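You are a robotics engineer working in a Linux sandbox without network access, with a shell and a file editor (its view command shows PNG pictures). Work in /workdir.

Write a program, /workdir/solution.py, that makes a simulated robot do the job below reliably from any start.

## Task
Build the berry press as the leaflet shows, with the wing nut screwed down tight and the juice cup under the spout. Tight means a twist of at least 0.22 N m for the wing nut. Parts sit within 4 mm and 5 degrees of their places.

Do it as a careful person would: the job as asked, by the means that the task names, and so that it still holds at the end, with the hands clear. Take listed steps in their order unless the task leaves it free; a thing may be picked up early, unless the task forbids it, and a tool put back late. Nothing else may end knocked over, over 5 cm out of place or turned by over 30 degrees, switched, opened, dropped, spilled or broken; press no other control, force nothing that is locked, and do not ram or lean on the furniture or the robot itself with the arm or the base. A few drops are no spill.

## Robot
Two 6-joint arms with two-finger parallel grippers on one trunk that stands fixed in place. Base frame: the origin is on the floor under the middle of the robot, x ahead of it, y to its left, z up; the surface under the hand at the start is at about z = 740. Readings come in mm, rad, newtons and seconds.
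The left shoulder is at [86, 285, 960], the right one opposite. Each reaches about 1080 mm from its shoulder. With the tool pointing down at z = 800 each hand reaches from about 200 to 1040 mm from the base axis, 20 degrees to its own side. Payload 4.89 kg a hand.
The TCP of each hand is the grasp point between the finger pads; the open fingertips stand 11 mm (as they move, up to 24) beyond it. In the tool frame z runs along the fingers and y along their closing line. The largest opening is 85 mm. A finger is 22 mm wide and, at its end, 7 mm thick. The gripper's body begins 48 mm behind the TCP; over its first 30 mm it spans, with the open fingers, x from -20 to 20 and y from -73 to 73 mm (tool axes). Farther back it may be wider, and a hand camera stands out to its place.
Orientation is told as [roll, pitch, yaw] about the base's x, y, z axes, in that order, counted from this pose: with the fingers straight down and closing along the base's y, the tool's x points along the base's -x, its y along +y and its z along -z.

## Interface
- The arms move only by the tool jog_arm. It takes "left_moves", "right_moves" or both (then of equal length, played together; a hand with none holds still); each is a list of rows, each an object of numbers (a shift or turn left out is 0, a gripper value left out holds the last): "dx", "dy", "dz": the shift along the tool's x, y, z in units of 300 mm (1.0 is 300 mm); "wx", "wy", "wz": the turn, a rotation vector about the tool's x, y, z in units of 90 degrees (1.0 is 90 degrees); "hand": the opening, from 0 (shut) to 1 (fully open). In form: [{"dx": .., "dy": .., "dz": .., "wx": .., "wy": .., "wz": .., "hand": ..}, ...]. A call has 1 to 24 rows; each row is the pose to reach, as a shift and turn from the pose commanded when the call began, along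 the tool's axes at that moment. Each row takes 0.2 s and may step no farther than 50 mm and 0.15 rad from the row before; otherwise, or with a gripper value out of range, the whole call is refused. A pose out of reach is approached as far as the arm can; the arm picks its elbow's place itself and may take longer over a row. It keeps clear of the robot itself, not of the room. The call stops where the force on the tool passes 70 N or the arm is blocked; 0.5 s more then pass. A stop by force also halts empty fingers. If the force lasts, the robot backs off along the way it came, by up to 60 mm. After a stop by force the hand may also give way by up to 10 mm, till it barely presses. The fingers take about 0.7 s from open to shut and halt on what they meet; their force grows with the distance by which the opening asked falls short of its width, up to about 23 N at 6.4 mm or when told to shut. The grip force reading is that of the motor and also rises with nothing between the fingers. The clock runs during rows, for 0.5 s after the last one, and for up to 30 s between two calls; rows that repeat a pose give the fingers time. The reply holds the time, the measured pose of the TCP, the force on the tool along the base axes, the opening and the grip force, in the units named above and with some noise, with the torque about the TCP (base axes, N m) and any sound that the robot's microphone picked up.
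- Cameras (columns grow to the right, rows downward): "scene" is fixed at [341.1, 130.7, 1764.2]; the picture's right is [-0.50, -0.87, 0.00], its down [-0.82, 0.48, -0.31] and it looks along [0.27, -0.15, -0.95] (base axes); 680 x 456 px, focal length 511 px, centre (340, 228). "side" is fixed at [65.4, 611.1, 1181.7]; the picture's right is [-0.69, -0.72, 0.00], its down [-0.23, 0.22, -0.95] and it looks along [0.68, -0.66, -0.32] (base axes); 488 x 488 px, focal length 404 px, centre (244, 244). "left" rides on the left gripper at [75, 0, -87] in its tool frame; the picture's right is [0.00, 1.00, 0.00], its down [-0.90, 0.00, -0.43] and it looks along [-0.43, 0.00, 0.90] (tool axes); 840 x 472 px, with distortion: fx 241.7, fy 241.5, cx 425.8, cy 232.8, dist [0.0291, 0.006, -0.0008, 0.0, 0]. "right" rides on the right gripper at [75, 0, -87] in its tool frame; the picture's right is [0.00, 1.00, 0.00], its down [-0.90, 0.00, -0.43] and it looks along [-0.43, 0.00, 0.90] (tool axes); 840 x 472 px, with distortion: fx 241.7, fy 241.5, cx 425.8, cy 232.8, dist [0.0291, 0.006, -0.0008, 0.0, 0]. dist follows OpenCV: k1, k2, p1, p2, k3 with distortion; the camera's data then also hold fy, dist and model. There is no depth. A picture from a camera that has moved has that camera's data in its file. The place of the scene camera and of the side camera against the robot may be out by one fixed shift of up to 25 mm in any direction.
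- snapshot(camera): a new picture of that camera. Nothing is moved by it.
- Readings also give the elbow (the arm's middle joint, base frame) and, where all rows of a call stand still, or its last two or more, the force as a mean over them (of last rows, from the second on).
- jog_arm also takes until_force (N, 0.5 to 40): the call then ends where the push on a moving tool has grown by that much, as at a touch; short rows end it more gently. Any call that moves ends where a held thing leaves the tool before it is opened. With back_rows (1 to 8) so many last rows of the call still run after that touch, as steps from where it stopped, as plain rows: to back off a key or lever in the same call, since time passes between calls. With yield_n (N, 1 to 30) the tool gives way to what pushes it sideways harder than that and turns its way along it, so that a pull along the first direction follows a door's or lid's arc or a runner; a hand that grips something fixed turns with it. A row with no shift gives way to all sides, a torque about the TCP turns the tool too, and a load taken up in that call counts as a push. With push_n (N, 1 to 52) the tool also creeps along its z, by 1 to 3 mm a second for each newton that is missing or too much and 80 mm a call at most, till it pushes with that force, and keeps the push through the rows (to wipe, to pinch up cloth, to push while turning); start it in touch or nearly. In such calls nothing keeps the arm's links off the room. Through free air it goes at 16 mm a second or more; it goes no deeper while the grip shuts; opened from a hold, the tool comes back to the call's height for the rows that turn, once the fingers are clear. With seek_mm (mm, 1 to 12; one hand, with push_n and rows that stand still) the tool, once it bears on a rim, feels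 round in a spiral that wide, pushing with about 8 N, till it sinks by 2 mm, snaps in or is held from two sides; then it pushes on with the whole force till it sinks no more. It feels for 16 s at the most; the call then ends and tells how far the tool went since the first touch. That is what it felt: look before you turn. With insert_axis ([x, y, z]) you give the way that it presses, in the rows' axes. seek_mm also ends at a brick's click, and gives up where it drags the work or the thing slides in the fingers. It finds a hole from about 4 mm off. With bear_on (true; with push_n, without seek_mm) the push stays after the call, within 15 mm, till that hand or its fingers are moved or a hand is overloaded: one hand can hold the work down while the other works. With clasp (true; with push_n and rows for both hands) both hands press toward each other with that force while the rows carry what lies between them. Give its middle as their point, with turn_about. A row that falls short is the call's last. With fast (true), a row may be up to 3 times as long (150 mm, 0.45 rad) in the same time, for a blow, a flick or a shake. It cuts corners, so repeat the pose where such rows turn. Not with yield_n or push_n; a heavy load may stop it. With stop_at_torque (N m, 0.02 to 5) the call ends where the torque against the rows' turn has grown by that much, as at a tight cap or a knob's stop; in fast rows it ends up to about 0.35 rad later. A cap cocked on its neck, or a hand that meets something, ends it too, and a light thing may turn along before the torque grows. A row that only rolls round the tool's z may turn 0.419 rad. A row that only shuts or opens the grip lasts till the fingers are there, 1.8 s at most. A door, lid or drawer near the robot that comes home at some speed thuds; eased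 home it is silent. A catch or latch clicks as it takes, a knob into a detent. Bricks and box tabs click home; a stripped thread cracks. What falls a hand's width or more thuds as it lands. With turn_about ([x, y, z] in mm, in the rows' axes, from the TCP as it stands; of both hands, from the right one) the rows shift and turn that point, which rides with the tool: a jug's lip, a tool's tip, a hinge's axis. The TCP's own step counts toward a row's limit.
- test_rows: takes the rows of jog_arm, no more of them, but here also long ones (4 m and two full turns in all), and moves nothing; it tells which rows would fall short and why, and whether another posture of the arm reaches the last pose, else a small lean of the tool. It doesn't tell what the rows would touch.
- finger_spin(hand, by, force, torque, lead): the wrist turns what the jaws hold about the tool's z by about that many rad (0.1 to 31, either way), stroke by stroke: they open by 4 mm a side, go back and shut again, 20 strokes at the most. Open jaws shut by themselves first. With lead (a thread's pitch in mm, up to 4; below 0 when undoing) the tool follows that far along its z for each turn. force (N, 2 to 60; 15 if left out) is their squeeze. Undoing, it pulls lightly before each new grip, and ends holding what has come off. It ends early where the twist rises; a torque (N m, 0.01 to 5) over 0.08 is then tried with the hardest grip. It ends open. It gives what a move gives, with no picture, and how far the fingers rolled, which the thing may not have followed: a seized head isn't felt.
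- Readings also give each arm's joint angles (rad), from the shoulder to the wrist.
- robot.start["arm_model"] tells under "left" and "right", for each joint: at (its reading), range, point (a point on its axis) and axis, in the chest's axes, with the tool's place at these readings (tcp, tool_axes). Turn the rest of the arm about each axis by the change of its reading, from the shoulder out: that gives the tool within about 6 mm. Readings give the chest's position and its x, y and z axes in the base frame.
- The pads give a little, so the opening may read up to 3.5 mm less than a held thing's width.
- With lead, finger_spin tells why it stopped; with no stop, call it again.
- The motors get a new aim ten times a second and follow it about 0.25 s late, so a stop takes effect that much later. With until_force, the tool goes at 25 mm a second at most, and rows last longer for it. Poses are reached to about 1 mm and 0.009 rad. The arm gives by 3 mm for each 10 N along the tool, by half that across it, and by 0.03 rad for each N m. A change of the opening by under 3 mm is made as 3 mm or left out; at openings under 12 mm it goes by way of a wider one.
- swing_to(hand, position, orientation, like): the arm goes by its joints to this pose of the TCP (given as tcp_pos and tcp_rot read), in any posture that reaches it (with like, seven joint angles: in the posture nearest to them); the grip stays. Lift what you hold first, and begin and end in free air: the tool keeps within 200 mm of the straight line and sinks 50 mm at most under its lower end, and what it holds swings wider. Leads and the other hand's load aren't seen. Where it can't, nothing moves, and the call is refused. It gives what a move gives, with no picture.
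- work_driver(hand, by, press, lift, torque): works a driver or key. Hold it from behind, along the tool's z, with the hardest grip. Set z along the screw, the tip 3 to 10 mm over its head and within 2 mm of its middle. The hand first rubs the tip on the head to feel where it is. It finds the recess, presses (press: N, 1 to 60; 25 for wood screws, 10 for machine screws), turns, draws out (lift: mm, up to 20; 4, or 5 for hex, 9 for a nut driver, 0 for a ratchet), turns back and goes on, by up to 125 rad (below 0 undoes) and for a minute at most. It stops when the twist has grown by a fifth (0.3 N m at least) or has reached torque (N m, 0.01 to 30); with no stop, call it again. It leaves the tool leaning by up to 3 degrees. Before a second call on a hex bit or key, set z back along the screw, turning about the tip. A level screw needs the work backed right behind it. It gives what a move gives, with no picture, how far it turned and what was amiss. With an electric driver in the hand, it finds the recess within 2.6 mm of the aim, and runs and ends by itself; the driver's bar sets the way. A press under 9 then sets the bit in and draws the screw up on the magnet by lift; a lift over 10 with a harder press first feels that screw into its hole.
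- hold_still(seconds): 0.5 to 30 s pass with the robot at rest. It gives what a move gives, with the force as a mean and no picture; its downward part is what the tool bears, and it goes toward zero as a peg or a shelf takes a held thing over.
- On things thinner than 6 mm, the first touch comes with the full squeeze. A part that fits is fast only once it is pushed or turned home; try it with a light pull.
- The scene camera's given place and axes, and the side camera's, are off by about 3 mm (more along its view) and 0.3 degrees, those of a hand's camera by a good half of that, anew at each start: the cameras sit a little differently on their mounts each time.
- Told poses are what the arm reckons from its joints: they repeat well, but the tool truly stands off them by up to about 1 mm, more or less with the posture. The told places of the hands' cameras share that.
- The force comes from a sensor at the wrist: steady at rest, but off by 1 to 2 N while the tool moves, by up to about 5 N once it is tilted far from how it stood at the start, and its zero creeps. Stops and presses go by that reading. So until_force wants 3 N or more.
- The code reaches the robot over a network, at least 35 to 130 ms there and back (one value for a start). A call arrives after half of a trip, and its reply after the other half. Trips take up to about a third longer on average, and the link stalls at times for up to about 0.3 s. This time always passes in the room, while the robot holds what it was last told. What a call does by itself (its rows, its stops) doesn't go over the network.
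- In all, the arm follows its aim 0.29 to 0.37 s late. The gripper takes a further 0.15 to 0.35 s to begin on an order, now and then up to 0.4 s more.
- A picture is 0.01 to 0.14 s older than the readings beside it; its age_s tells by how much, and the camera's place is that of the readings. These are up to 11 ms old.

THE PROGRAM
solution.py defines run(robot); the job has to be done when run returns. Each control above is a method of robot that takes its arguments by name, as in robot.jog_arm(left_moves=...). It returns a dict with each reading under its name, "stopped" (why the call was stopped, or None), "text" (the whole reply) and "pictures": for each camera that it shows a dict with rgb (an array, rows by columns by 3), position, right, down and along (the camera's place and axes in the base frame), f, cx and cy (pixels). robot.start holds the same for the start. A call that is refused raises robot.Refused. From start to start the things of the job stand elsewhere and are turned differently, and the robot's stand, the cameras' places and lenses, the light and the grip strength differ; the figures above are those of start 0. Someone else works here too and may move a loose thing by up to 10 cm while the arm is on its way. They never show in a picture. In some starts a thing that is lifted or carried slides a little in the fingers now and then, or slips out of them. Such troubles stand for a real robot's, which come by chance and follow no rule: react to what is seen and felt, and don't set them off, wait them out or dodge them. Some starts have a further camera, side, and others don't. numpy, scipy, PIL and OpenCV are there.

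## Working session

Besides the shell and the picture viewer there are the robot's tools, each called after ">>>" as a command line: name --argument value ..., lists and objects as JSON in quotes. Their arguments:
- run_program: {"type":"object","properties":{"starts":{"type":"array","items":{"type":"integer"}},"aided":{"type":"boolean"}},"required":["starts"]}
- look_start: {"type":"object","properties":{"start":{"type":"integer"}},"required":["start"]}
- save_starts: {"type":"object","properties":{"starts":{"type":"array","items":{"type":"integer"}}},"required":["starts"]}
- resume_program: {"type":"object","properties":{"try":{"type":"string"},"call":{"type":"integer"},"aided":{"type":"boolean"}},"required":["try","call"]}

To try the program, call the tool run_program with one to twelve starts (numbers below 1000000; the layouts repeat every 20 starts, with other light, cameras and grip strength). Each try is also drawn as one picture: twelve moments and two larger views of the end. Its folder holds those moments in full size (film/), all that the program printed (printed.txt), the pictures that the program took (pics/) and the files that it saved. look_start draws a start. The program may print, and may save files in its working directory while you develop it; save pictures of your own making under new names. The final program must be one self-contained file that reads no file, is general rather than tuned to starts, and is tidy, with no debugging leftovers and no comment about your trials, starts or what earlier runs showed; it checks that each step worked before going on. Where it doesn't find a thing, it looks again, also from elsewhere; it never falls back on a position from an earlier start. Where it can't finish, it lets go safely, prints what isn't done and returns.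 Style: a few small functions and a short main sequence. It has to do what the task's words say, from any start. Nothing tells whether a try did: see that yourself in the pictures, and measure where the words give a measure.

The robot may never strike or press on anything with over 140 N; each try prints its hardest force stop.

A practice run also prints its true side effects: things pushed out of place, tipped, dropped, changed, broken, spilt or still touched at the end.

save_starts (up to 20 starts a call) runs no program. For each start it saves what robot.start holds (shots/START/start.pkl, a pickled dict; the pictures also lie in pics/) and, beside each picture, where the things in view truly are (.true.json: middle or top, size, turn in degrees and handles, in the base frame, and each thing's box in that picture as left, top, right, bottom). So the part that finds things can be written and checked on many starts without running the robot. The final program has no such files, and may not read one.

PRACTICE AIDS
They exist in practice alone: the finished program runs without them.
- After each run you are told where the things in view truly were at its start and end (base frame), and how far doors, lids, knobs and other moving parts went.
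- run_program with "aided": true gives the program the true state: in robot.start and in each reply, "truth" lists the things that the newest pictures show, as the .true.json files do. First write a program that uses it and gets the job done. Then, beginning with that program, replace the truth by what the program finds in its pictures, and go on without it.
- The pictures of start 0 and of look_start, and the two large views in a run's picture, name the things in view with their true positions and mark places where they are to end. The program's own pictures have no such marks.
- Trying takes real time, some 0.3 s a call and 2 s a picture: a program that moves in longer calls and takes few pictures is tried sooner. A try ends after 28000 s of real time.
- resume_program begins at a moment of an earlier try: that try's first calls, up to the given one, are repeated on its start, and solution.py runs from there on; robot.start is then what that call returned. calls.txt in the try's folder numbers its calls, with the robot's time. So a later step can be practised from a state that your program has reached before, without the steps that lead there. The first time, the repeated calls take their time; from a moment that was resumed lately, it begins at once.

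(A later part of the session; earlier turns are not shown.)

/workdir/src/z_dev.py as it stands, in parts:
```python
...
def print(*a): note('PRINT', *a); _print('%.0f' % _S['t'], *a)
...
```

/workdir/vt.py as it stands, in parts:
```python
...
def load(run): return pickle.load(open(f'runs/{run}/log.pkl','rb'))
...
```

>>> run_program --starts '[0,1,2,3,4,5,6,7,8,12]' --aided true

```text
start 0: the program ran to its end; ended at 204 s after 107 calls; force stops 0; side effects: bp stave4 is still touched; picture: runs/025_start0/film.png
truly, at the start (base frame, mm): press base middle [729.0, 88.0, 858.0], turned -89.0 degrees; stave middle [637.0, 408.0, 807.0], turned -90.0 degrees; stave middle [637.0, 362.0, 807.0], turned -90.0 degrees; stave middle [637.0, 317.0, 807.0], turned -90.0 degrees; stave middle [637.0, 272.0, 807.0], turned -90.0 degrees; stave middle [712.0, 408.0, 807.0], turned -90.0 degrees; stave middle [712.0, 362.0, 807.0], turned -90.0 degrees; stave middle [712.0, 317.0, 807.0], turned -90.0 degrees; stave middle [712.0, 272.0, 807.0], turned -90.0 degrees; stave middle [787.0, 408.0, 807.0], turned -90.0 degrees; stave middle [787.0, 362.0, 807.0], turned -90.0 degrees; stave middle [787.0, 317.0, 807.0], turned -90.0 degrees; stave middle [787.0, 272.0, 807.0], turned -90.0 degrees; hoop middle [784.0, -180.0, 761.0], turned -90.0 degrees; pressing board middle [647.0, -162.0, 769.0], turned -90.0 degrees; spacer block middle [599.0, -284.0, 766.0], turned -165.0 degrees
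truly, at the end (base frame, mm): press base middle [729.0, 88.0, 858.0], turned -89.0 degrees; stave middle [637.0, 407.0, 807.0], turned -90.0 degrees; stave middle [637.0, 362.0, 807.0], turned -90.0 degrees; stave middle [637.0, 317.0, 807.0], turned -90.0 degrees; stave middle [625.0, 506.0, 961.0], turned -1.0 degrees; stave middle [712.0, 407.0, 807.0], turned -90.0 degrees; stave middle [712.0, 362.0, 807.0], turned -90.0 degrees; stave middle [712.0, 317.0, 807.0], turned -90.0 degrees; stave middle [712.0, 272.0, 807.0], turned -90.0 degrees; stave middle [787.0, 407.0, 807.0], turned -90.0 degrees; stave middle [787.0, 362.0, 807.0], turned -90.0 degrees; stave middle [787.0, 317.0, 807.0], turned -90.0 degrees; stave middle [787.0, 272.0, 807.0], turned -90.0 degrees; hoop middle [784.0, -180.0, 761.0], turned -90.0 degrees; pressing board middle [728.0, 124.0, 841.0], turned -81.0 degrees; spacer block middle [599.0, -284.0, 766.0], turned -165.0 degrees
117 Trouble: the part slipped out of the fingers
196 Trouble: the left arm did not get where it was sent: stopped in row 15 (left hand): the arm was blocked (forearm on something outside); the commanded pose is now the measured one
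200 Trouble: the left arm did not get where it was sent: stopped in row 3 (left hand): the arm was blocked (forearm on something outside); the commanded pose is now the measured one
203 Trouble: the left arm did not get where it was sent: stopped in row 3 (left hand): the arm was blocked (forearm on something outside); the commanded pose is now the measured one
203 GAVE UP
                            ~~~~~~~~~~^^^^^
  File "solution.py", line 814, in park
    arm.rise(CLEAR)
    ~~~~~~~~^^^^^^^
  File "solution.py", line 757, in rise
    self.move(shifted(self.pose, (z - self.pose[2, 3]) * UP))
    ~~~~~~~~~^^^^^^^^^^^^^^^^^^^^^^^^^^^^^^^^^^^^^^^^^^^^^^^^
  File "solution.py", line 746, in move
    raise Trouble(f"the {self.name} arm did not get where it was sent: {stopped}")
<run_path>.Trouble: the left arm did not get where it was sent: stopped in row 4 (left hand): the arm was blocked (forearm on something outside); the commanded pose is now the measured one

sim 204.4 real 397

start 1: the program ran to its end; ended at 374 s after 179 calls; force stops 0; side effects: none; picture: runs/025_start1/film.png
truly, at the start (base frame, mm): press base middle [845.0, 226.0, 858.0], turned -100.0 degrees; stave middle [737.0, 558.0, 807.0], turned -90.0 degrees; stave middle [737.0, 513.0, 807.0], turned -90.0 degrees; stave middle [737.0, 468.0, 807.0], turned -90.0 degrees; stave middle [737.0, 423.0, 807.0], turned -90.0 degrees; stave middle [812.0, 558.0, 807.0], turned -90.0 degrees; stave middle [812.0, 513.0, 807.0], turned -90.0 degrees; stave middle [812.0, 468.0, 807.0], turned -90.0 degrees; stave middle [812.0, 423.0, 807.0], turned -90.0 degrees; stave middle [887.0, 558.0, 807.0], turned -90.0 degrees; stave middle [887.0, 513.0, 807.0], turned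 -90.0 degrees; stave middle [887.0, 468.0, 807.0], turned -90.0 degrees; stave middle [887.0, 423.0, 807.0], turned -90.0 degrees; hoop middle [884.0, -30.0, 761.0], turned -90.0 degrees; pressing board middle [747.0, -12.0, 769.0], turned -90.0 degrees; spacer block middle [920.0, -242.0, 754.0], turned 144.0 degrees
truly, at the end (base frame, mm): press base middle [845.0, 226.0, 858.0], turned -100.0 degrees; stave middle [737.0, 557.0, 807.0], turned -90.0 degrees; stave middle [737.0, 512.0, 807.0], turned -90.0 degrees; stave middle [737.0, 471.0, 807.0], turned -90.0 degrees; stave middle [736.0, 444.0, 820.0], turned -90.0 degrees; stave middle [812.0, 557.0, 807.0], turned -90.0 degrees; stave middle [812.0, 512.0, 807.0], turned -90.0 degrees; stave middle [812.0, 467.0, 807.0], turned -90.0 degrees; stave middle [862.0, 318.0, 857.0], turned -100.0 degrees; stave middle [887.0, 557.0, 807.0], turned -90.0 degrees; stave middle [887.0, 512.0, 807.0], turned -90.0 degrees; stave middle [887.0, 467.0, 807.0], turned -90.0 degrees; stave middle [887.0, 422.0, 807.0], turned -90.0 degrees; hoop middle [884.0, -30.0, 761.0], turned -90.0 degrees; pressing board middle [852.0, 262.0, 841.0], turned -65.0 degrees; spacer block middle [920.0, -242.0, 754.0], turned 144.0 degrees
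127 Trouble: the part slipped out of the fingers
158 Trouble: the fallen stave is not in sight
213 Trouble: the fallen stave is not in sight
269 Trouble: the fallen stave is not in sight
325 Trouble: the fallen stave is not in sight
370 GAVE UP
sim 374.1 real 714

start 2: the program ran to its end; ended at 495 s after 244 calls; force stops 0; side effects: none; picture: runs/025_start2/film.png
truly, at the start (base frame, mm): press base middle [775.0, 77.0, 858.0], turned -80.0 degrees; stave middle [701.0, 408.0, 807.0], turned -90.0 degrees; stave middle [701.0, 363.0, 807.0], turned -90.0 degrees; stave middle [701.0, 318.0, 807.0], turned -90.0 degrees; stave middle [702.0, 273.0, 807.0], turned -90.0 degrees; stave middle [776.0, 408.0, 807.0], turned -90.0 degrees; stave middle [776.0, 363.0, 807.0], turned -90.0 degrees; stave middle [776.0, 318.0, 807.0], turned -90.0 degrees; stave middle [777.0, 273.0, 807.0], turned -90.0 degrees; stave middle [851.0, 408.0, 807.0], turned -90.0 degrees; stave middle [851.0, 363.0, 807.0], turned -90.0 degrees; stave middle [851.0, 318.0, 807.0], turned -90.0 degrees; stave middle [852.0, 273.0, 807.0], turned -90.0 degrees; hoop middle [834.0, -180.0, 761.0], turned -90.0 degrees; pressing board middle [697.0, -162.0, 769.0], turned -90.0 degrees; spacer block middle [810.0, -369.0, 754.0], turned 110.0 degrees
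truly, at the end (base frame, mm): press base middle [775.0, 77.0, 858.0], turned -80.0 degrees; stave middle [701.0, 407.0, 807.0], turned -90.0 degrees; stave middle [701.0, 362.0, 807.0], turned -90.0 degrees; stave middle [702.0, 317.0, 807.0], turned -90.0 degrees; stave middle [758.0, 169.0, 857.0], turned 100.0 degrees; stave middle [776.0, 408.0, 807.0], turned -90.0 degrees; stave middle [776.0, 363.0, 807.0], turned -90.0 degrees; stave middle [777.0, 318.0, 807.0], turned -90.0 degrees; stave middle [777.0, 273.0, 807.0], turned -90.0 degrees; stave middle [851.0, 408.0, 807.0], turned -90.0 degrees; stave middle [851.0, 363.0, 807.0], turned -90.0 degrees; stave middle [852.0, 318.0, 807.0], turned -90.0 degrees; stave middle [787.0, 166.0, 857.0], turned -110.0 degrees; hoop middle [834.0, -180.0, 761.0], turned -90.0 degrees; pressing board middle [768.0, 113.0, 841.0], turned -68.0 degrees; spacer block middle [810.0, -369.0, 754.0], turned 110.0 degrees
120 Trouble: the part slipped out of the fingers
250 Trouble: the part slipped out of the fingers
280 Trouble: the fallen stave is not in sight
336 Trouble: the fallen stave is not in sight
390 Trouble: the fallen stave is not in sight
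444 Trouble: the fallen stave is not in sight
491 GAVE UP
sim 494.6 real 994

start 3: the program ran to its end; ended at 369 s after 180 calls; force stops 0; side effects: none; picture: runs/025_start3/film.png
truly, at the start (base frame, mm): press base middle [620.0, 89.0, 858.0], turned -90.0 degrees; stave middle [537.0, 408.0, 807.0], turned -90.0 degrees; stave middle [537.0, 362.0, 807.0], turned -90.0 degrees; stave middle [537.0, 317.0, 807.0], turned -90.0 degrees; stave middle [537.0, 272.0, 807.0], turned -90.0 degrees; stave middle [612.0, 408.0, 807.0], turned -90.0 degrees; stave middle [612.0, 362.0, 807.0], turned -90.0 degrees; stave middle [612.0, 317.0, 807.0], turned -90.0 degrees; stave middle [612.0, 272.0, 807.0], turned -90.0 degrees; stave middle [687.0, 408.0, 807.0], turned -90.0 degrees; stave middle [687.0, 362.0, 807.0], turned -90.0 degrees; stave middle [687.0, 317.0, 807.0], turned -90.0 degrees; stave middle [687.0, 272.0, 807.0], turned -90.0 degrees; hoop middle [697.0, -180.0, 761.0], turned -74.0 degrees; pressing board middle [547.0, -162.0, 769.0], turned -90.0 degrees; spacer block middle [742.0, -326.0, 766.0], turned -70.0 degrees
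truly, at the end (base frame, mm): press base middle [620.0, 89.0, 858.0], turned -90.0 degrees; stave middle [537.0, 407.0, 807.0], turned -90.0 degrees; stave middle [537.0, 362.0, 807.0], turned -90.0 degrees; stave middle [537.0, 317.0, 807.0], turned -90.0 degrees; stave middle [537.0, 272.0, 807.0], turned -90.0 degrees; stave middle [612.0, 407.0, 807.0], turned -90.0 degrees; stave middle [612.0, 362.0, 807.0], turned -90.0 degrees; stave middle [612.0, 317.0, 807.0], turned -90.0 degrees; stave middle [619.0, 183.0, 857.0], turned -90.0 degrees; stave middle [687.0, 407.0, 807.0], turned -90.0 degrees; stave middle [687.0, 362.0, 807.0], turned -90.0 degrees; stave middle [687.0, 317.0, 807.0], turned -90.0 degrees; stave middle [687.0, 272.0, 807.0], turned -90.0 degrees; hoop middle [697.0, -180.0, 761.0], turned -74.0 degrees; pressing board middle [620.0, 126.0, 841.0], turned -75.0 degrees; spacer block middle [742.0, -326.0, 766.0], turned -70.0 degrees
116 Trouble: the part slipped out of the fingers
147 Trouble: the fallen stave is not in sight
203 Trouble: the fallen stave is not in sight
259 Trouble: the fallen stave is not in sight
316 Trouble: the fallen stave is not in sight
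366 GAVE UP
sim 369.2 real 745

start 4: the program ran to its end; ended at 472 s after 240 calls; force stops 0; side effects: none; picture: runs/025_start4/film.png
truly, at the start (base frame, mm): press base middle [766.0, 57.0, 858.0], turned -89.0 degrees; stave middle [687.0, 408.0, 807.0], turned -90.0 degrees; stave middle [687.0, 362.0, 807.0], turned -90.0 degrees; stave middle [687.0, 317.0, 807.0], turned -90.0 degrees; stave middle [687.0, 272.0, 807.0], turned -90.0 degrees; stave middle [762.0, 408.0, 807.0], turned -90.0 degrees; stave middle [762.0, 362.0, 807.0], turned -90.0 degrees; stave middle [762.0, 317.0, 807.0], turned -90.0 degrees; stave middle [762.0, 272.0, 807.0], turned -90.0 degrees; stave middle [837.0, 408.0, 807.0], turned -90.0 degrees; stave middle [837.0, 362.0, 807.0], turned -90.0 degrees; stave middle [837.0, 317.0, 807.0], turned -90.0 degrees; stave middle [837.0, 272.0, 807.0], turned -90.0 degrees; hoop middle [834.0, -180.0, 761.0], turned -90.0 degrees; pressing board middle [639.0, -171.0, 769.0], turned 21.0 degrees; spacer block middle [877.0, -302.0, 766.0], turned -90.0 degrees
truly, at the end (base frame, mm): press base middle [766.0, 57.0, 858.0], turned -89.0 degrees; stave middle [687.0, 408.0, 807.0], turned -90.0 degrees; stave middle [687.0, 363.0, 807.0], turned -90.0 degrees; stave middle [687.0, 318.0, 807.0], turned -90.0 degrees; stave middle [764.0, 150.0, 857.0], turned -89.0 degrees; stave middle [762.0, 408.0, 807.0], turned -90.0 degrees; stave middle [762.0, 363.0, 807.0], turned -90.0 degrees; stave middle [762.0, 318.0, 807.0], turned -90.0 degrees; stave middle [761.0, 272.0, 807.0], turned -90.0 degrees; stave middle [837.0, 407.0, 807.0], turned -90.0 degrees; stave middle [837.0, 362.0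, 807.0], turned -90.0 degrees; stave middle [837.0, 317.0, 807.0], turned -90.0 degrees; stave middle [792.0, 143.0, 857.0], turned -119.0 degrees; hoop middle [834.0, -180.0, 761.0], turned -90.0 degrees; pressing board middle [766.0, 94.0, 841.0], turned 22.0 degrees; spacer block middle [877.0, -302.0, 766.0], turned -90.0 degrees
116 Trouble: the part slipped out of the fingers
239 Trouble: the part slipped out of the fingers
269 Trouble: the fallen stave is not in sight
320 Trouble: the fallen stave is not in sight
372 Trouble: the fallen stave is not in sight
425 Trouble: the fallen stave is not in sight
468 GAVE UP
sim 471.6 real 960

start 5: the program ran to its end; ended at 644 s after 319 calls; force stops 0; side effects: none; picture: runs/025_start5/film.png
truly, at the start (base frame, mm): press base middle [597.0, 54.0, 858.0], turned -89.0 degrees; stave middle [549.0, 407.0, 807.0], turned -88.0 degrees; stave middle [551.0, 362.0, 807.0], turned -88.0 degrees; stave middle [552.0, 317.0, 807.0], turned -88.0 degrees; stave middle [554.0, 273.0, 807.0], turned -88.0 degrees; stave middle [624.0, 410.0, 807.0], turned -88.0 degrees; stave middle [625.0, 365.0, 807.0], turned -88.0 degrees; stave middle [627.0, 320.0, 807.0], turned -88.0 degrees; stave middle [629.0, 275.0, 807.0], turned -88.0 degrees; stave middle [699.0, 413.0, 807.0], turned -88.0 degrees; stave middle [700.0, 368.0, 807.0], turned -88.0 degrees; stave middle [702.0, 323.0, 807.0], turned -88.0 degrees; stave middle [703.0, 278.0, 807.0], turned -88.0 degrees; hoop middle [684.0, -180.0, 761.0], turned -90.0 degrees; pressing board middle [547.0, -162.0, 769.0], turned -90.0 degrees; spacer block middle [597.0, -375.0, 754.0], turned -109.0 degrees
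truly, at the end (base frame, mm): press base middle [597.0, 54.0, 858.0], turned -89.0 degrees; stave middle [549.0, 407.0, 807.0], turned -88.0 degrees; stave middle [551.0, 362.0, 807.0], turned -88.0 degrees; stave middle [552.0, 318.0, 807.0], turned -88.0 degrees; stave middle [595.0, 147.0, 857.0], turned -89.0 degrees; stave middle [624.0, 410.0, 807.0], turned -88.0 degrees; stave middle [625.0, 365.0, 807.0], turned -88.0 degrees; stave middle [627.0, 320.0, 807.0], turned -88.0 degrees; stave middle [626.0, 145.0, 854.0], turned -119.0 degrees; stave middle [699.0, 413.0, 807.0], turned -88.0 degrees; stave middle [700.0, 368.0, 807.0], turned -88.0 degrees; stave middle [702.0, 323.0, 807.0], turned -88.0 degrees; stave middle [697.0, 277.0, 801.0], turned -88.0 degrees; hoop middle [684.0, -180.0, 761.0], turned -90.0 degrees; pressing board middle [597.0, 92.0, 841.0], turned -76.0 degrees; spacer block middle [597.0, -375.0, 754.0], turned -109.0 degrees
120 Trouble: the part slipped out of the fingers
264 Trouble: the part slipped out of the fingers
295 Trouble: the fallen stave is not in sight
351 Trouble: the fallen stave is not in sight
408 Trouble: the fallen stave is not in sight
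464 Trouble: the fallen stave is not in sight
623 Trouble: the stave does not go in
639 GAVE UP
sim 644.0 real 1330

start 6: the program ran to its end; ended at 173 s after 97 calls; force stops 0; side effects: none; picture: runs/025_start6/film.png
truly, at the start (base frame, mm): press base middle [649.0, 111.0, 858.0], turned -94.0 degrees; stave middle [537.0, 458.0, 807.0], turned -90.0 degrees; stave middle [537.0, 413.0, 807.0], turned -90.0 degrees; stave middle [537.0, 368.0, 807.0], turned -90.0 degrees; stave middle [537.0, 323.0, 807.0], turned -90.0 degrees; stave middle [612.0, 458.0, 807.0], turned -90.0 degrees; stave middle [612.0, 413.0, 807.0], turned -90.0 degrees; stave middle [612.0, 368.0, 807.0], turned -90.0 degrees; stave middle [612.0, 323.0, 807.0], turned -90.0 degrees; stave middle [687.0, 458.0, 807.0], turned -90.0 degrees; stave middle [687.0, 413.0, 807.0], turned -90.0 degrees; stave middle [687.0, 368.0, 807.0], turned -90.0 degrees; stave middle [687.0, 323.0, 807.0], turned -90.0 degrees; hoop middle [685.0, -138.0, 761.0], turned -90.0 degrees; pressing board middle [548.0, -120.0, 769.0], turned -90.0 degrees; spacer block middle [756.0, -247.0, 766.0], turned -100.0 degrees
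truly, at the end (base frame, mm): press base middle [649.0, 111.0, 858.0], turned -94.0 degrees; stave middle [537.0, 457.0, 807.0], turned -90.0 degrees; stave middle [537.0, 412.0, 807.0], turned -90.0 degrees; stave middle [537.0, 367.0, 807.0], turned -90.0 degrees; stave middle [538.0, 287.0, 795.0], turned -87.0 degrees; stave middle [612.0, 457.0, 807.0], turned -90.0 degrees; stave middle [612.0, 412.0, 807.0], turned -90.0 degrees; stave middle [612.0, 367.0, 807.0], turned -90.0 degrees; stave middle [655.0, 204.0, 857.0], turned -94.0 degrees; stave middle [687.0, 457.0, 807.0], turned -90.0 degrees; stave middle [687.0, 412.0, 807.0], turned -90.0 degrees; stave middle [687.0, 367.0, 807.0], turned -90.0 degrees; stave middle [687.0, 322.0, 807.0], turned -90.0 degrees; hoop middle [685.0, -138.0, 761.0], turned -90.0 degrees; pressing board middle [651.0, 149.0, 841.0], turned -75.0 degrees; spacer block middle [756.0, -247.0, 766.0], turned -100.0 degrees
119 Trouble: the part slipped out of the fingers
126 Trouble: the left arm did not get where it was sent: stopped in row 8 (left hand): the arm was blocked (forearm on something outside); the commanded pose is now the measured one
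131 Trouble: the left arm did not get where it was sent: stopped in row 8 (left hand): the arm was blocked (forearm on something outside); the commanded pose is now the measured one
136 Trouble: the left arm did not get where it was sent: stopped in row 8 (left hand): the arm was blocked (forearm on something outside); the commanded pose is now the measured one
142 Trouble: the left arm did not get where it was sent: stopped in row 8 (left hand): the arm was blocked (forearm on something outside); the commanded pose is now the measured one
169 GAVE UP
sim 172.7 real 346

start 7: the program ran to its end; ended at 366 s after 181 calls; force stops 0; side effects: none; picture: runs/025_start7/film.png
truly, at the start (base frame, mm): press base middle [771.0, 73.0, 858.0], turned -94.0 degrees; stave middle [698.0, 406.0, 807.0], turned -90.0 degrees; stave middle [698.0, 361.0, 807.0], turned -90.0 degrees; stave middle [698.0, 316.0, 807.0], turned -90.0 degrees; stave middle [697.0, 271.0, 807.0], turned -90.0 degrees; stave middle [773.0, 406.0, 807.0], turned -90.0 degrees; stave middle [773.0, 361.0, 807.0], turned -90.0 degrees; stave middle [773.0, 316.0, 807.0], turned -90.0 degrees; stave middle [772.0, 271.0, 807.0], turned -90.0 degrees; stave middle [848.0, 406.0, 807.0], turned -90.0 degrees; stave middle [848.0, 361.0, 807.0], turned -90.0 degrees; stave middle [848.0, 316.0, 807.0], turned -90.0 degrees; stave middle [847.0, 271.0, 807.0], turned -90.0 degrees; hoop middle [963.0, -234.0, 757.0], turned -177.0 degrees; pressing board middle [697.0, -162.0, 769.0], turned -90.0 degrees; spacer block middle [715.0, -285.0, 766.0], turned 37.0 degrees
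truly, at the end (base frame, mm): press base middle [771.0, 73.0, 858.0], turned -94.0 degrees; stave middle [698.0, 406.0, 807.0], turned -90.0 degrees; stave middle [698.0, 361.0, 807.0], turned -90.0 degrees; stave middle [698.0, 316.0, 807.0], turned -90.0 degrees; stave middle [697.0, 271.0, 807.0], turned -90.0 degrees; stave middle [773.0, 406.0, 807.0], turned -90.0 degrees; stave middle [773.0, 361.0, 807.0], turned -90.0 degrees; stave middle [773.0, 316.0, 807.0], turned -90.0 degrees; stave middle [777.0, 166.0, 857.0], turned -94.0 degrees; stave middle [848.0, 406.0, 807.0], turned -90.0 degrees; stave middle [848.0, 361.0, 807.0], turned -90.0 degrees; stave middle [848.0, 316.0, 807.0], turned -90.0 degrees; stave middle [847.0, 271.0, 807.0], turned -90.0 degrees; hoop middle [963.0, -234.0, 757.0], turned -177.0 degrees; pressing board middle [772.0, 110.0, 841.0], turned -70.0 degrees; spacer block middle [715.0, -285.0, 766.0], turned 37.0 degrees
119 Trouble: the part slipped out of the fingers
150 Trouble: the fallen stave is not in sight
203 Trouble: the fallen stave is not in sight
256 Trouble: the fallen stave is not in sight
310 Trouble: the fallen stave is not in sight
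362 GAVE UP
sim 365.9 real 741

start 8: the program ran to its end; ended at 359 s after 182 calls; force stops 0; side effects: bp stave12 is still touched; picture: runs/025_start8/film.png
truly, at the start (base frame, mm): press base middle [717.0, 79.0, 858.0], turned -77.0 degrees; stave middle [639.0, 409.0, 807.0], turned -88.0 degrees; stave middle [641.0, 364.0, 807.0], turned -88.0 degrees; stave middle [642.0, 319.0, 807.0], turned -88.0 degrees; stave middle [643.0, 274.0, 807.0], turned -88.0 degrees; stave middle [714.0, 411.0, 807.0], turned -88.0 degrees; stave middle [716.0, 366.0, 807.0], turned -88.0 degrees; stave middle [717.0, 321.0, 807.0], turned -88.0 degrees; stave middle [718.0, 276.0, 807.0], turned -88.0 degrees; stave middle [789.0, 413.0, 807.0], turned -88.0 degrees; stave middle [791.0, 368.0, 807.0], turned -88.0 degrees; stave middle [792.0, 324.0, 807.0], turned -88.0 degrees; stave middle [793.0, 279.0, 807.0], turned -88.0 degrees; hoop middle [784.0, -180.0, 761.0], turned -90.0 degrees; pressing board middle [647.0, -162.0, 769.0], turned -90.0 degrees; spacer block middle [764.0, -390.0, 754.0], turned -17.0 degrees
truly, at the end (base frame, mm): press base middle [717.0, 79.0, 858.0], turned -77.0 degrees; stave middle [639.0, 409.0, 807.0], turned -88.0 degrees; stave middle [641.0, 364.0, 807.0], turned -88.0 degrees; stave middle [642.0, 319.0, 807.0], turned -88.0 degrees; stave middle [696.0, 170.0, 857.0], turned -77.0 degrees; stave middle [714.0, 411.0, 807.0], turned -88.0 degrees; stave middle [716.0, 366.0, 807.0], turned -88.0 degrees; stave middle [717.0, 321.0, 807.0], turned -88.0 degrees; stave middle [725.0, 169.0, 857.0], turned -107.0 degrees; stave middle [789.0, 413.0, 807.0], turned -88.0 degrees;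 stave middle [791.0, 368.0, 807.0], turned -88.0 degrees; stave middle [792.0, 324.0, 807.0], turned -88.0 degrees; stave middle [432.0, 540.0, 1036.0], turned -90.0 degrees; hoop middle [784.0, -180.0, 761.0], turned -90.0 degrees; pressing board middle [708.0, 116.0, 841.0], turned -81.0 degrees; spacer block middle [764.0, -390.0, 754.0], turned -17.0 degrees
121 Trouble: the part slipped out of the fingers
272 Trouble: the part slipped out of the fingers
352 Trouble: the left arm did not get where it was sent: stopped in row 20 (left hand): the arm was blocked (forearm on something outside); the commanded pose is now the measured one
353 Trouble: the left arm did not get where it was sent: stopped in row 4 (left hand): the arm was blocked; the commanded pose is now the measured one
355 Trouble: the left arm did not get where it was sent: stopped in row 4 (left hand): the arm was blocked (forearm on something outside); the commanded pose is now the measured one
355 GAVE UP
sim 359.0 real 690

start 12: the program ran to its end; ended at 567 s after 285 calls; force stops 0; side effects: bp stave12 is still touched; picture: runs/025_start12/film.png
truly, at the start (base frame, mm): press base middle [860.0, 70.0, 858.0], turned -77.0 degrees; stave middle [782.0, 409.0, 807.0], turned -89.0 degrees; stave middle [783.0, 364.0, 807.0], turned -89.0 degrees; stave middle [784.0, 319.0, 807.0], turned -89.0 degrees; stave middle [786.0, 274.0, 807.0], turned -89.0 degrees; stave middle [857.0, 411.0, 807.0], turned -89.0 degrees; stave middle [858.0, 366.0, 807.0], turned -89.0 degrees; stave middle [859.0, 321.0, 807.0], turned -89.0 degrees; stave middle [861.0, 276.0, 807.0], turned -89.0 degrees; stave middle [932.0, 413.0, 807.0], turned -89.0 degrees; stave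 middle [933.0, 368.0, 807.0], turned -89.0 degrees; stave middle [934.0, 323.0, 807.0], turned -89.0 degrees; stave middle [935.0, 278.0, 807.0], turned -89.0 degrees; hoop middle [934.0, -180.0, 761.0], turned -90.0 degrees; pressing board middle [797.0, -162.0, 769.0], turned -90.0 degrees; spacer block middle [977.0, -302.0, 766.0], turned -90.0 degrees
truly, at the end (base frame, mm): press base middle [860.0, 70.0, 858.0], turned -77.0 degrees; stave middle [782.0, 409.0, 807.0], turned -89.0 degrees; stave middle [783.0, 364.0, 807.0], turned -89.0 degrees; stave middle [785.0, 319.0, 807.0], turned -89.0 degrees; stave middle [839.0, 162.0, 857.0], turned -78.0 degrees; stave middle [857.0, 411.0, 807.0], turned -89.0 degrees; stave middle [858.0, 366.0, 807.0], turned -89.0 degrees; stave middle [859.0, 321.0, 807.0], turned -89.0 degrees; stave middle [868.0, 160.0, 857.0], turned 73.0 degrees; stave middle [932.0, 413.0, 807.0], turned -89.0 degrees; stave middle [933.0, 368.0, 807.0], turned -89.0 degrees; stave middle [934.0, 323.0, 807.0], turned -89.0 degrees; stave middle [434.0, 539.0, 1025.0], turned 3.0 degrees; hoop middle [934.0, -180.0, 761.0], turned -90.0 degrees; pressing board middle [852.0, 107.0, 841.0], turned -73.0 degrees; spacer block middle [977.0, -302.0, 766.0], turned -90.0 degrees
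125 Trouble: the part slipped out of the fingers
265 Trouble: the part slipped out of the fingers
393 Trouble: the part slipped out of the fingers
472 Trouble: the jaws closed to 38.1 mm instead of 22 mm
559 Trouble: the left arm did not get where it was sent: stopped in row 16 (left hand): the arm was blocked (forearm on something outside); the commanded pose is now the measured one
560 Trouble: the left arm did not get where it was sent: stopped in row 4 (left hand): the arm was blocked (forearm on something outside); the commanded pose is now the measured one
562 Trouble: the left arm did not get where it was sent: stopped in row 4 (left hand): the arm was blocked (forearm on something outside); the commanded pose is now the measured one
562 GAVE UP
sim 566.6 real 997
```

```bash
cd /workdir; for s in 0 6 8 12; do echo == $s; grep -E "DELIB|STRAY|PLAN|out |left as|!|PRINT|take" runs/025_start$s/notes.txt | tail -n +3 | cut -c1-230; done
```

```text
== 0
  67  116.8   DELIBERATE DROP [673.2, 213.9, 959.5]
  67  116.8   PRINT Trouble: the part slipped out of the fingers
  92  148.0   STRAY <562.9 333.2 752.7 az2.65 el-7.7 roll180> 0.71 (v72 v74 v76 v78 v80 v82 v84 v86 v88 v90 v92) TRUE [564.0, 333.0, 752.0] t97 y180.0
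  92  148.0   PLAN left w 22 c2 [552.9 338.6 764.6 y-0.495 t-0.361,-0.672] -> <673.7 549.8 795.0 az0.00 el90.0 roll0> [687.1 549.8 804.7 y-0.000 t0.000,0.942]
  99  187.1   take [552.4 338.0 765.0 y-0.491 t-0.356,-0.667] w 22.0 load [44.5 0.5 -49.3 y-1.572 t-0.002,-0.944]
  99  187.1   out [0.0, 0.0, 4.0]
 102  196.4   ! left [647.6, 503.3, 959.4] F [-1.3, 1.0, -1.5] w 22.0 stopped in row 15 (left hand): the arm was blocked (forearm on somethi
 102  196.4   PRINT Trouble: the left arm did not get where it was sent: stopped in row 15 (left hand): the arm was blocked (forearm on something outside); the commanded pose is now the measured one
 104  199.6   ! left [642.7, 506.3, 955.5] F [-1.2, 1.1, -1.4] w 22.0 stopped in row 3 (left hand): the arm was blocked (forearm on somethin
 104  199.6   PRINT Trouble: the left arm did not get where it was sent: stopped in row 3 (left hand): the arm was blocked (forearm on something outside); the commanded pose is now the measured one
 106  203.1   ! left [638.3, 507.8, 955.0] F [-1.5, 1.1, -1.5] w 22.0 stopped in row 3 (left hand): the arm was blocked (forearm on somethin
 106  203.1   PRINT Trouble: the left arm did not get where it was sent: stopped in row 3 (left hand): the arm was blocked (forearm on something outside); the commanded pose is now the measured one
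 106  203.1 PRINT GAVE UP
 107  204.4 ! left [636.1, 506.7, 975.1] F [-1.5, 1.0, -1.7] w 22.0 stopped in row 4 (left hand): the arm was blocked (forearm on somethin
== 6
  67  119.0   DELIBERATE DROP [578.0, 246.9, 960.5]
  67  119.0   PRINT Trouble: the part slipped out of the fingers
  71  125.9   ! left [718.8, 574.3, 1033.7] F [-0.2, -0.1, 0.3] w 85.3 stopped in row 8 (left hand): the arm was blocked (forearm on somethin
  71  125.9   PRINT Trouble: the left arm did not get where it was sent: stopped in row 8 (left hand): the arm was blocked (forearm on something outside); the commanded pose is now the measured one
  74  131.2   ! left [718.4, 571.4, 1032.8] F [-0.4, 0.2, 0.0] w 85.3 stopped in row 8 (left hand): the arm was blocked (forearm on somethin
  74  131.2   PRINT Trouble: the left arm did not get where it was sent: stopped in row 8 (left hand): the arm was blocked (forearm on something outside); the commanded pose is now the measured one
  77  136.5   ! left [717.9, 574.0, 1032.4] F [-0.5, 0.1, 0.3] w 85.3 stopped in row 8 (left hand): the arm was blocked (forearm on somethin
  77  136.5   PRINT Trouble: the left arm did not get where it was sent: stopped in row 8 (left hand): the arm was blocked (forearm on something outside); the commanded pose is now the measured one
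  80  141.9   ! left [718.7, 575.8, 1031.9] F [-0.4, 0.3, 0.2] w 85.3 stopped in row 8 (left hand): the arm was blocked (forearm on somethin
  80  141.9   PRINT Trouble: the left arm did not get where it was sent: stopped in row 8 (left hand): the arm was blocked (forearm on something outside); the commanded pose is now the measured one
  86  151.6   take [612.6 322.6 870.0 y-0.015 t-0.005,-0.002] w 9.9 load [0.4 0.8 -118.0 y-0.001 t0.005,0.002]
  91  160.0   ! left [655.5, 204.7, 939.6] F [-0.7, 0.0, -0.2] w 9.9 stopped in row 7 (left hand): the force on the tool changed by as much
  96  169.3 PRINT GAVE UP
== 8
  68  121.0   DELIBERATE DROP [691.6, 192.0, 960.8]
  68  121.0   PRINT Trouble: the part slipped out of the fingers
  70  125.0   ! left [738.0, 346.0, 1060.1] F [-0.3, -0.4, 0.1] w 85.1 heard: thud
  93  153.0   STRAY <681.1 249.1 796.9 az-1.39 el43.4 roll72> 0.54 (v73 v75 v77 v79 v81 v83 v85 v87 v89 v91 v93) TRUE [680.0, 248.0, 797.0] t132 y176.0
  93  153.0   PLAN left w 10 c1 [685.9 236.2 820.0 y-1.631 t0.066,0.227] -> <672.7 553.0 795.0 az0.00 el90.0 roll0> [664.8 553.0 820.7 y0.000 t0.000,-0.733]
  99  191.0   take [686.9 235.8 820.3 y-1.634 t0.063,0.226] w 10.1 load [-48.5 -1.3 -65.6 y0.003 t-0.005,0.735]
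  99  191.0   out [0.0, 0.0, 4.0]
 106  208.5   ! left [665.4, 552.7, 821.2] F [-0.7, -0.5, -0.3] w 10.1 stopped in row 9 (left hand): the force on the tool changed by as much
 108  211.6   left as <673.6 552.5 740.0 az2.08 el89.6 roll151>
 115  222.8   take [673.7 552.9 857.7 y-0.014 t0.002,-0.000] w 10.1 load [0.1 -0.5 -117.7 y0.003 t-0.002,-0.000]
 129  246.0   take [720.1 276.1 870.4 y0.042 t-0.005,-0.000] w 10.1 load [0.7 0.7 -118.4 y-0.003 t0.005,-0.000]
 143  267.6   take [795.6 278.6 870.7 y0.028 t-0.002,-0.004] w 10.1 load [0.0 0.4 -118.7 y-0.000 t0.002,0.004]
 145  272.0   DELIBERATE DROP [718.0, 192.9, 961.0]
 145  272.0   PRINT Trouble: the part slipped out of the fingers
 170  304.1   STRAY <814.7 188.1 749.8 az-0.36 el-0.9 roll89> 0.67 (v150 v152 v154 v156 v158 v160 v162 v164 v166 v168 v170) TRUE [813.0, 187.0, 751.0] t90 y-110.0
 170  304.1   PLAN left w 10 c9 [859.2 171.6 769.7 y-0.360 t0.033,0.117] -> <672.6 552.8 751.0 az1.57 el0.0 roll-90> [672.6 600.0 771.6 y1.571 t-0.105,-0.000]
 176  341.5   take [860.2 171.5 769.3 y-0.361 t0.034,0.120] w 10.1 load [-99.8 -0.6 -31.8 y-0.001 t0.001,1.463]
 176  341.5   out [0.0, 0.0, 4.0]
 179  351.6   ! left [683.7, 571.9, 1100.4] F [-0.5, -0.1, 0.1] w 10.1 stopped in row 20 (left hand): the arm was blocked (forearm on somethi
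 179  351.6   PRINT Trouble: the left arm did not get where it was sent: stopped in row 20 (left hand): the arm was blocked (forearm on something outside); the commanded pose is now the measured one
 180  353.0   ! left [683.2, 572.5, 1082.2] F [-1.1, -0.8, -0.1] w 10.1 stopped in row 4 (left hand): the arm was blocked; the commanded pose 
 180  353.0   PRINT Trouble: the left arm did not get where it was sent: stopped in row 4 (left hand): the arm was blocked; the commanded pose is now the measured one
 181  355.2   ! left [681.9, 562.8, 1068.3] F [-0.8, -0.2, -0.3] w 10.1 stopped in row 4 (left hand): the arm was blocked (forearm on somethin
 181  355.2   PRINT Trouble: the left arm did not get where it was sent: stopped in row 4 (left hand): the arm was blocked (forearm on something outside); the commanded pose is now the measured one
 181  355.2 PRINT GAVE UP
== 12
  54   96.9   ! right [846.0, 103.7, 960.2] F [3.4, -0.1, -2.7] w 42.4 stopped in row 11 (right hand): the force on the tool changed by as mu
  67  120.9   take [786.2 274.7 869.9 y0.040 t-0.007,-0.000] w 9.9 load [0.1 0.7 -117.9 y-0.005 t0.007,0.000]
  69  124.7   DELIBERATE DROP [806.9, 209.4, 959.7]
  69  124.7   PRINT Trouble: the part slipped out of the fingers
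  98  161.8   STRAY <737.4 194.3 744.8 az-2.16 el-0.9 roll-0> 0.70 (v74 v76 v78 v80 v82 v84 v86 v90 v94 v96 v98) TRUE [739.0, 194.0, 745.0] t90 y-37.0
  98  161.8   PLAN left w 22 c17 [703.2 143.6 765.6 y-2.165 t0.535,-0.360] -> <814.7 552.9 795.0 az0.00 el90.0 roll0> [792.9 552.9 855.8 y-0.000 t-0.000,-0.942]
 105  197.5   take [704.0 145.0 766.5 y-2.177 t0.513,-0.353] w 22.1 load [-80.4 -1.0 -85.3 y-1.565 t-0.007,0.942]
 105  197.5   out [0.0, 0.0, 4.0]
 113  217.8   ! left [792.5, 551.9, 854.3] F [0.3, -1.4, 1.5] w 22.1 stopped in row 9 (left hand): the force on the tool changed by as much
 115  220.9   left as <815.2 552.6 739.3 az3.08 el89.5 roll4>
 122  233.6   take [813.7 552.2 858.5 y-1.574 t-0.002,0.001] w 9.9 load [-0.5 0.1 -118.5 y0.004 t0.001,0.002]
 137  260.3   take [861.6 276.0 869.7 y0.004 t0.002,0.002] w 9.9 load [0.3 0.0 -117.7 y0.004 t-0.002,-0.002]
 139  264.8   DELIBERATE DROP [874.1, 182.4, 960.2]
 139  264.8   PRINT Trouble: the part slipped out of the fingers
 167  300.6   STRAY <858.3 187.2 860.2 az1.88 el89.7 roll160> 0.58 (v144 v146 v148 v150 v152 v154 v156 v159 v163 v165 v167) TRUE [859.0, 186.0, 857.0] t0 y-94.0
 167  300.6   PLAN left w 22 c0 [858.3 187.4 904.7 y-1.620 t-0.005,-0.002] -> <815.0 553.0 795.0 az0.00 el90.0 roll0> [815.0 553.0 839.5 y-0.000 t0.000,0.000]
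 176  334.7   take [858.2 187.2 905.0 y-1.618 t-0.003,-0.002] w 22.1 load [-0.0 -0.1 -99.8 y-1.572 t-0.001,-0.001]
 176  334.7   out [-0.02, 0.12, 30.0]
 181  349.6   ! left [815.2, 552.3, 843.2] F [0.2, -0.9, 0.8] w 22.1 stopped in row 9 (left hand): the force on the tool changed by as much
 183  352.7   left as <815.2 552.3 743.4 az2.31 el89.9 roll48>
 189  362.8   take [814.8 552.3 858.3 y-1.559 t0.002,-0.005] w 9.9 load [-0.2 -0.2 -118.3 y0.004 t-0.005,-0.002]
 204  388.8   take [935.0 278.2 870.4 y0.016 t-0.004,-0.000] w 9.9 load [0.2 0.4 -118.4 y0.005 t0.004,-0.000]
 206  393.0   ! left [882.5, 178.0, 960.1] F [0.1, -0.3, 1.3] w 21.6 heard: thud
 206  393.0   DELIBERATE DROP [882.5, 178.0, 960.1]
 206  393.0   PRINT Trouble: the part slipped out of the fingers
 235  429.7   STRAY <936.5 184.8 749.8 az-1.15 el-6.4 roll180> 0.71 (v211 v213 v215 v217 v219 v221 v223 v227 v231 v233 v235) TRUE [937.0, 184.0, 745.0] t90 y-159.0
 235  429.7   PLAN left w 22 c15 [916.1 230.3 779.7 y1.992 t-0.186,-0.082] -> <814.8 553.2 745.0 az1.57 el0.0 roll180> [814.8 606.0 769.2 y1.571 t-0.314,-0.000]
 245  472.4   PRINT Trouble: the jaws closed to 38.1 mm instead of 22 mm
 272  510.3   STRAY <936.5 184.8 747.0 az-1.14 el-3.7 roll0> 0.73 (v250 v252 v254 v256 v258 v260 v262 v264 v268 v270 v272) TRUE [937.0, 184.0, 745.0] t90 y-159.0
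 272  510.3   PLAN left w 22 c13 [916.1 228.6 773.1 y2.001 t-0.129,-0.067] -> <814.6 553.2 745.0 az1.57 el0.0 roll180> [814.6 603.1 767.9 y1.571 t-0.209,-0.000]
 279  549.9   take [916.2 230.4 771.9 y2.002 t-0.142,-0.073] w 22.1 load [-98.6 0.1 -44.1 y-1.570 t-0.001,1.361]
 279  549.9   out [0.0, 0.0, 4.0]
 282  558.9   ! left [833.5, 534.3, 1102.5] F [0.4, -0.8, 0.1] w 22.1 stopped in row 16 (left hand): the arm was blocked (forearm on somethi
 282  558.9   PRINT Trouble: the left arm did not get where it was sent: stopped in row 16 (left hand): the arm was blocked (forearm on something outside); the commanded pose is now the measured one
 283  560.4   ! left [831.9, 534.9, 1091.8] F [0.1, -0.7, -0.4] w 22.1 stopped in row 4 (left hand): the arm was blocked (forearm on somethin
 283  560.4   PRINT Trouble: the left arm did not get where it was sent: stopped in row 4 (left hand): the arm was blocked (forearm on something outside); the commanded pose is now the measured one
 284  562.4   ! left [831.0, 524.7, 1084.1] F [-0.6, -0.4, -0.9] w 22.1 stopped in row 4 (left hand): the arm was blocked (forearm on somethin
 284  562.4   PRINT Trouble: the left arm did not get where it was sent: stopped in row 4 (left hand): the arm was blocked (forearm on something outside); the commanded pose is now the measured one
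 284  562.4 PRINT GAVE UP
```

View /workdir/runs/025_start0/film.png

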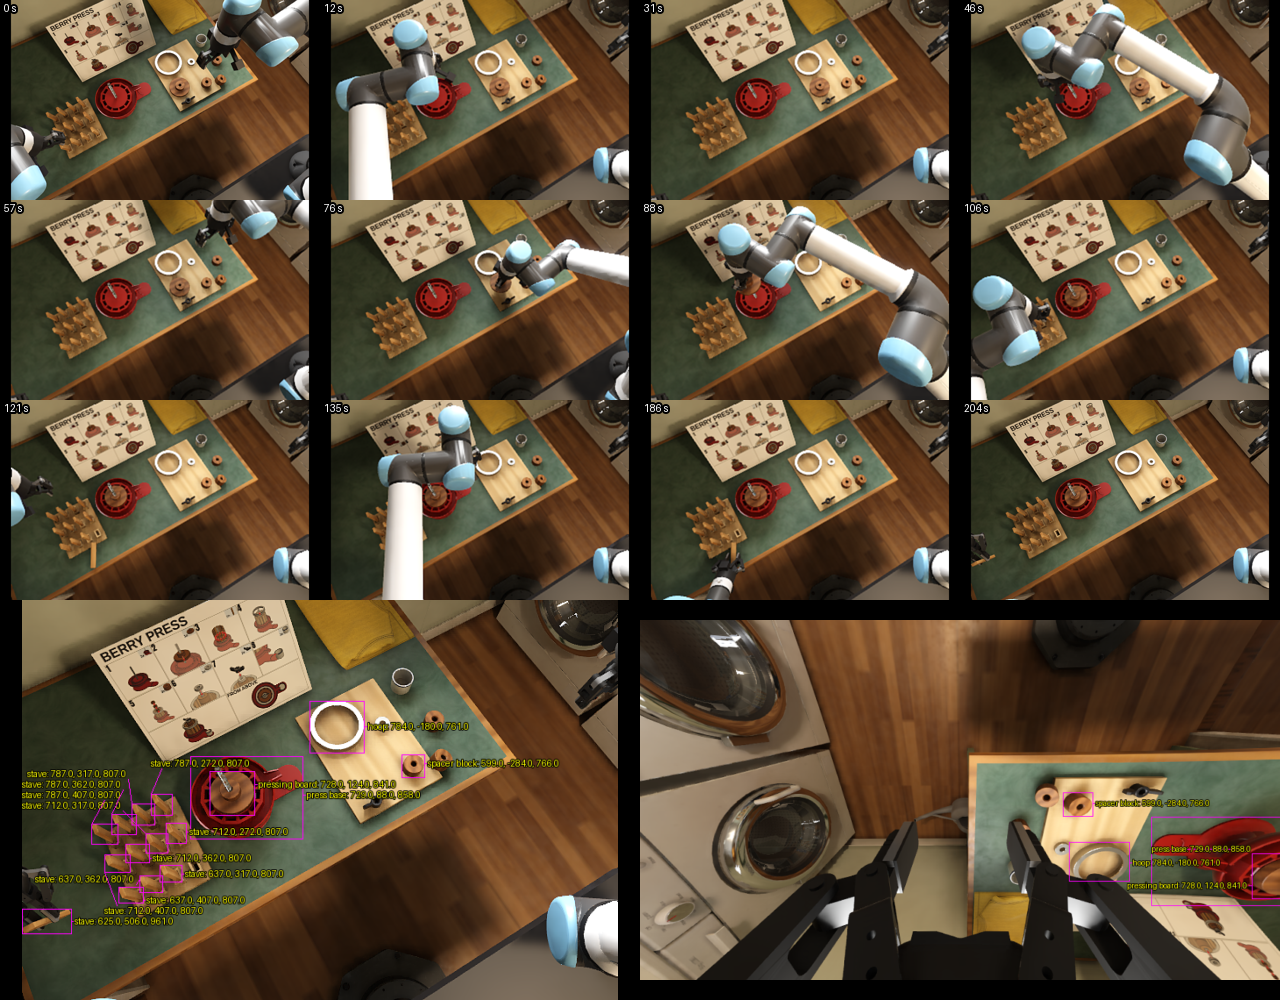

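```bash
cd /workdir; ls runs/025_start6/pics | tail -22 | tr '\n' ' '; ls runs/025_start6/film; ls start0/pics shots/6/pics; python3 - <<'E'
import pickle,numpy as np
for s in (0,6,8,12):
    T=pickle.load(open(f'runs/025_start{s}/trace.pkl','rb'))
    for i,t in enumerate(T):
        if t.get('stopped') and 'blocked' in t['stopped']: print(s,i+1,t['left_tcp_pos'],t['left_tcp_rot'],t['left_elbow'],t['left_joint angles'])
E
```

```text
065_right.json 065_right.png 073_right.json 073_right.png 077_left.json 077_left.png 080_left.json 080_left.png 090_left.json 090_left.png 093_left.json 093_left.png 097_left.json 097_left.png 101_left.json 101_left.png 106_left.json 106_left.png 113_left.json 113_left.png 121_left.json 121_left.png 00_0s.png
01_12s.png
02_31s.png
03_43s.png
04_55s.png
05_71s.png
06_85s.png
07_104s.png
08_117s.png
09_131s.png
10_156s.png
11_173s.png
shots/6/pics:
000_left.json
000_left.png
000_left.true.json
000_right.json
000_right.png
000_right.true.json
000_scene.json
000_scene.png
000_scene.true.json
000_side.json
000_side.png
000_side.true.json

start0/pics:
000_left.json
000_left.png
000_right.json
000_right.png
000_scene.json
000_scene.png
000_side.json
000_side.png
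0 102 [647.6, 503.3, 959.4] [-0.148, 0.61, -0.145] [308.0, 493.9, 1297.1] [-0.318, 0.654, 0.0, 1.133, 1.169, 1.691, -0.377]
0 104 [642.7, 506.3, 955.5] [-0.139, 0.651, -0.133] [313.1, 496.0, 1292.9] [-0.319, 0.67, 0.0, 1.122, 1.14, 1.707, -0.358]
0 106 [638.3, 507.8, 955.0] [-0.129, 0.679, -0.121] [315.0, 497.0, 1291.1] [-0.319, 0.677, 0.0, 1.117, 1.119, 1.719, -0.34]
0 107 [636.1, 506.7, 975.1] [-0.134, 0.684, -0.124] [310.9, 495.9, 1295.1] [-0.319, 0.665, 0.0, 1.087, 1.07, 1.719, -0.342]
6 71 [718.8, 574.3, 1033.7] [-0.002, -0.002, -0.006] [223.8, 488.1, 1346.1] [-0.429, 0.431, 0.0, 1.321, 1.752, 1.569, -0.436]
6 74 [718.4, 571.4, 1032.8] [-0.007, 0.003, -0.007] [225.1, 488.0, 1345.9] [-0.428, 0.431, 0.0, 1.321, 1.747, 1.566, -0.436]
6 77 [717.9, 574.0, 1032.4] [-0.008, 0.0, 0.002] [223.9, 488.2, 1346.0] [-0.433, 0.431, 0.0, 1.323, 1.751, 1.564, -0.431]
6 80 [718.7, 575.8, 1031.9] [-0.003, -0.005, -0.01] [224.0, 487.9, 1346.1] [-0.435, 0.431, 0.0, 1.325, 1.759, 1.566, -0.445]
8 179 [683.7, 571.9, 1100.4] [-0.021, 0.103, 1.447] [187.9, 480.1, 1361.0] [-0.487, 0.339, 0.0, 1.272, 1.569, 1.475, 0.958]
8 180 [683.2, 572.5, 1082.2] [-0.033, 0.103, 1.466] [185.9, 479.2, 1362.0] [-0.492, 0.333, 0.0, 1.33, 1.632, 1.466, 0.974]
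8 181 [681.9, 562.8, 1068.3] [-0.025, 0.103, 1.477] [185.8, 477.1, 1361.9] [-0.476, 0.33, 0.0, 1.367, 1.662, 1.471, 1.0]
12 282 [833.5, 534.3, 1102.5] [-0.007, 0.201, 1.637] [330.9, 520.8, 1271.1] [-0.38, 0.749, 0.0, 0.632, 1.325, 1.377, 1.253]
12 283 [831.9, 534.9, 1091.8] [-0.017, 0.201, 1.618] [324.9, 520.0, 1276.9] [-0.384, 0.73, 0.0, 0.696, 1.375, 1.375, 1.23]
12 284 [831.0, 524.7, 1084.1] [-0.021, 0.199, 1.602] [322.0, 514.1, 1280.9] [-0.368, 0.714, 0.0, 0.742, 1.41, 1.377, 1.232]
```

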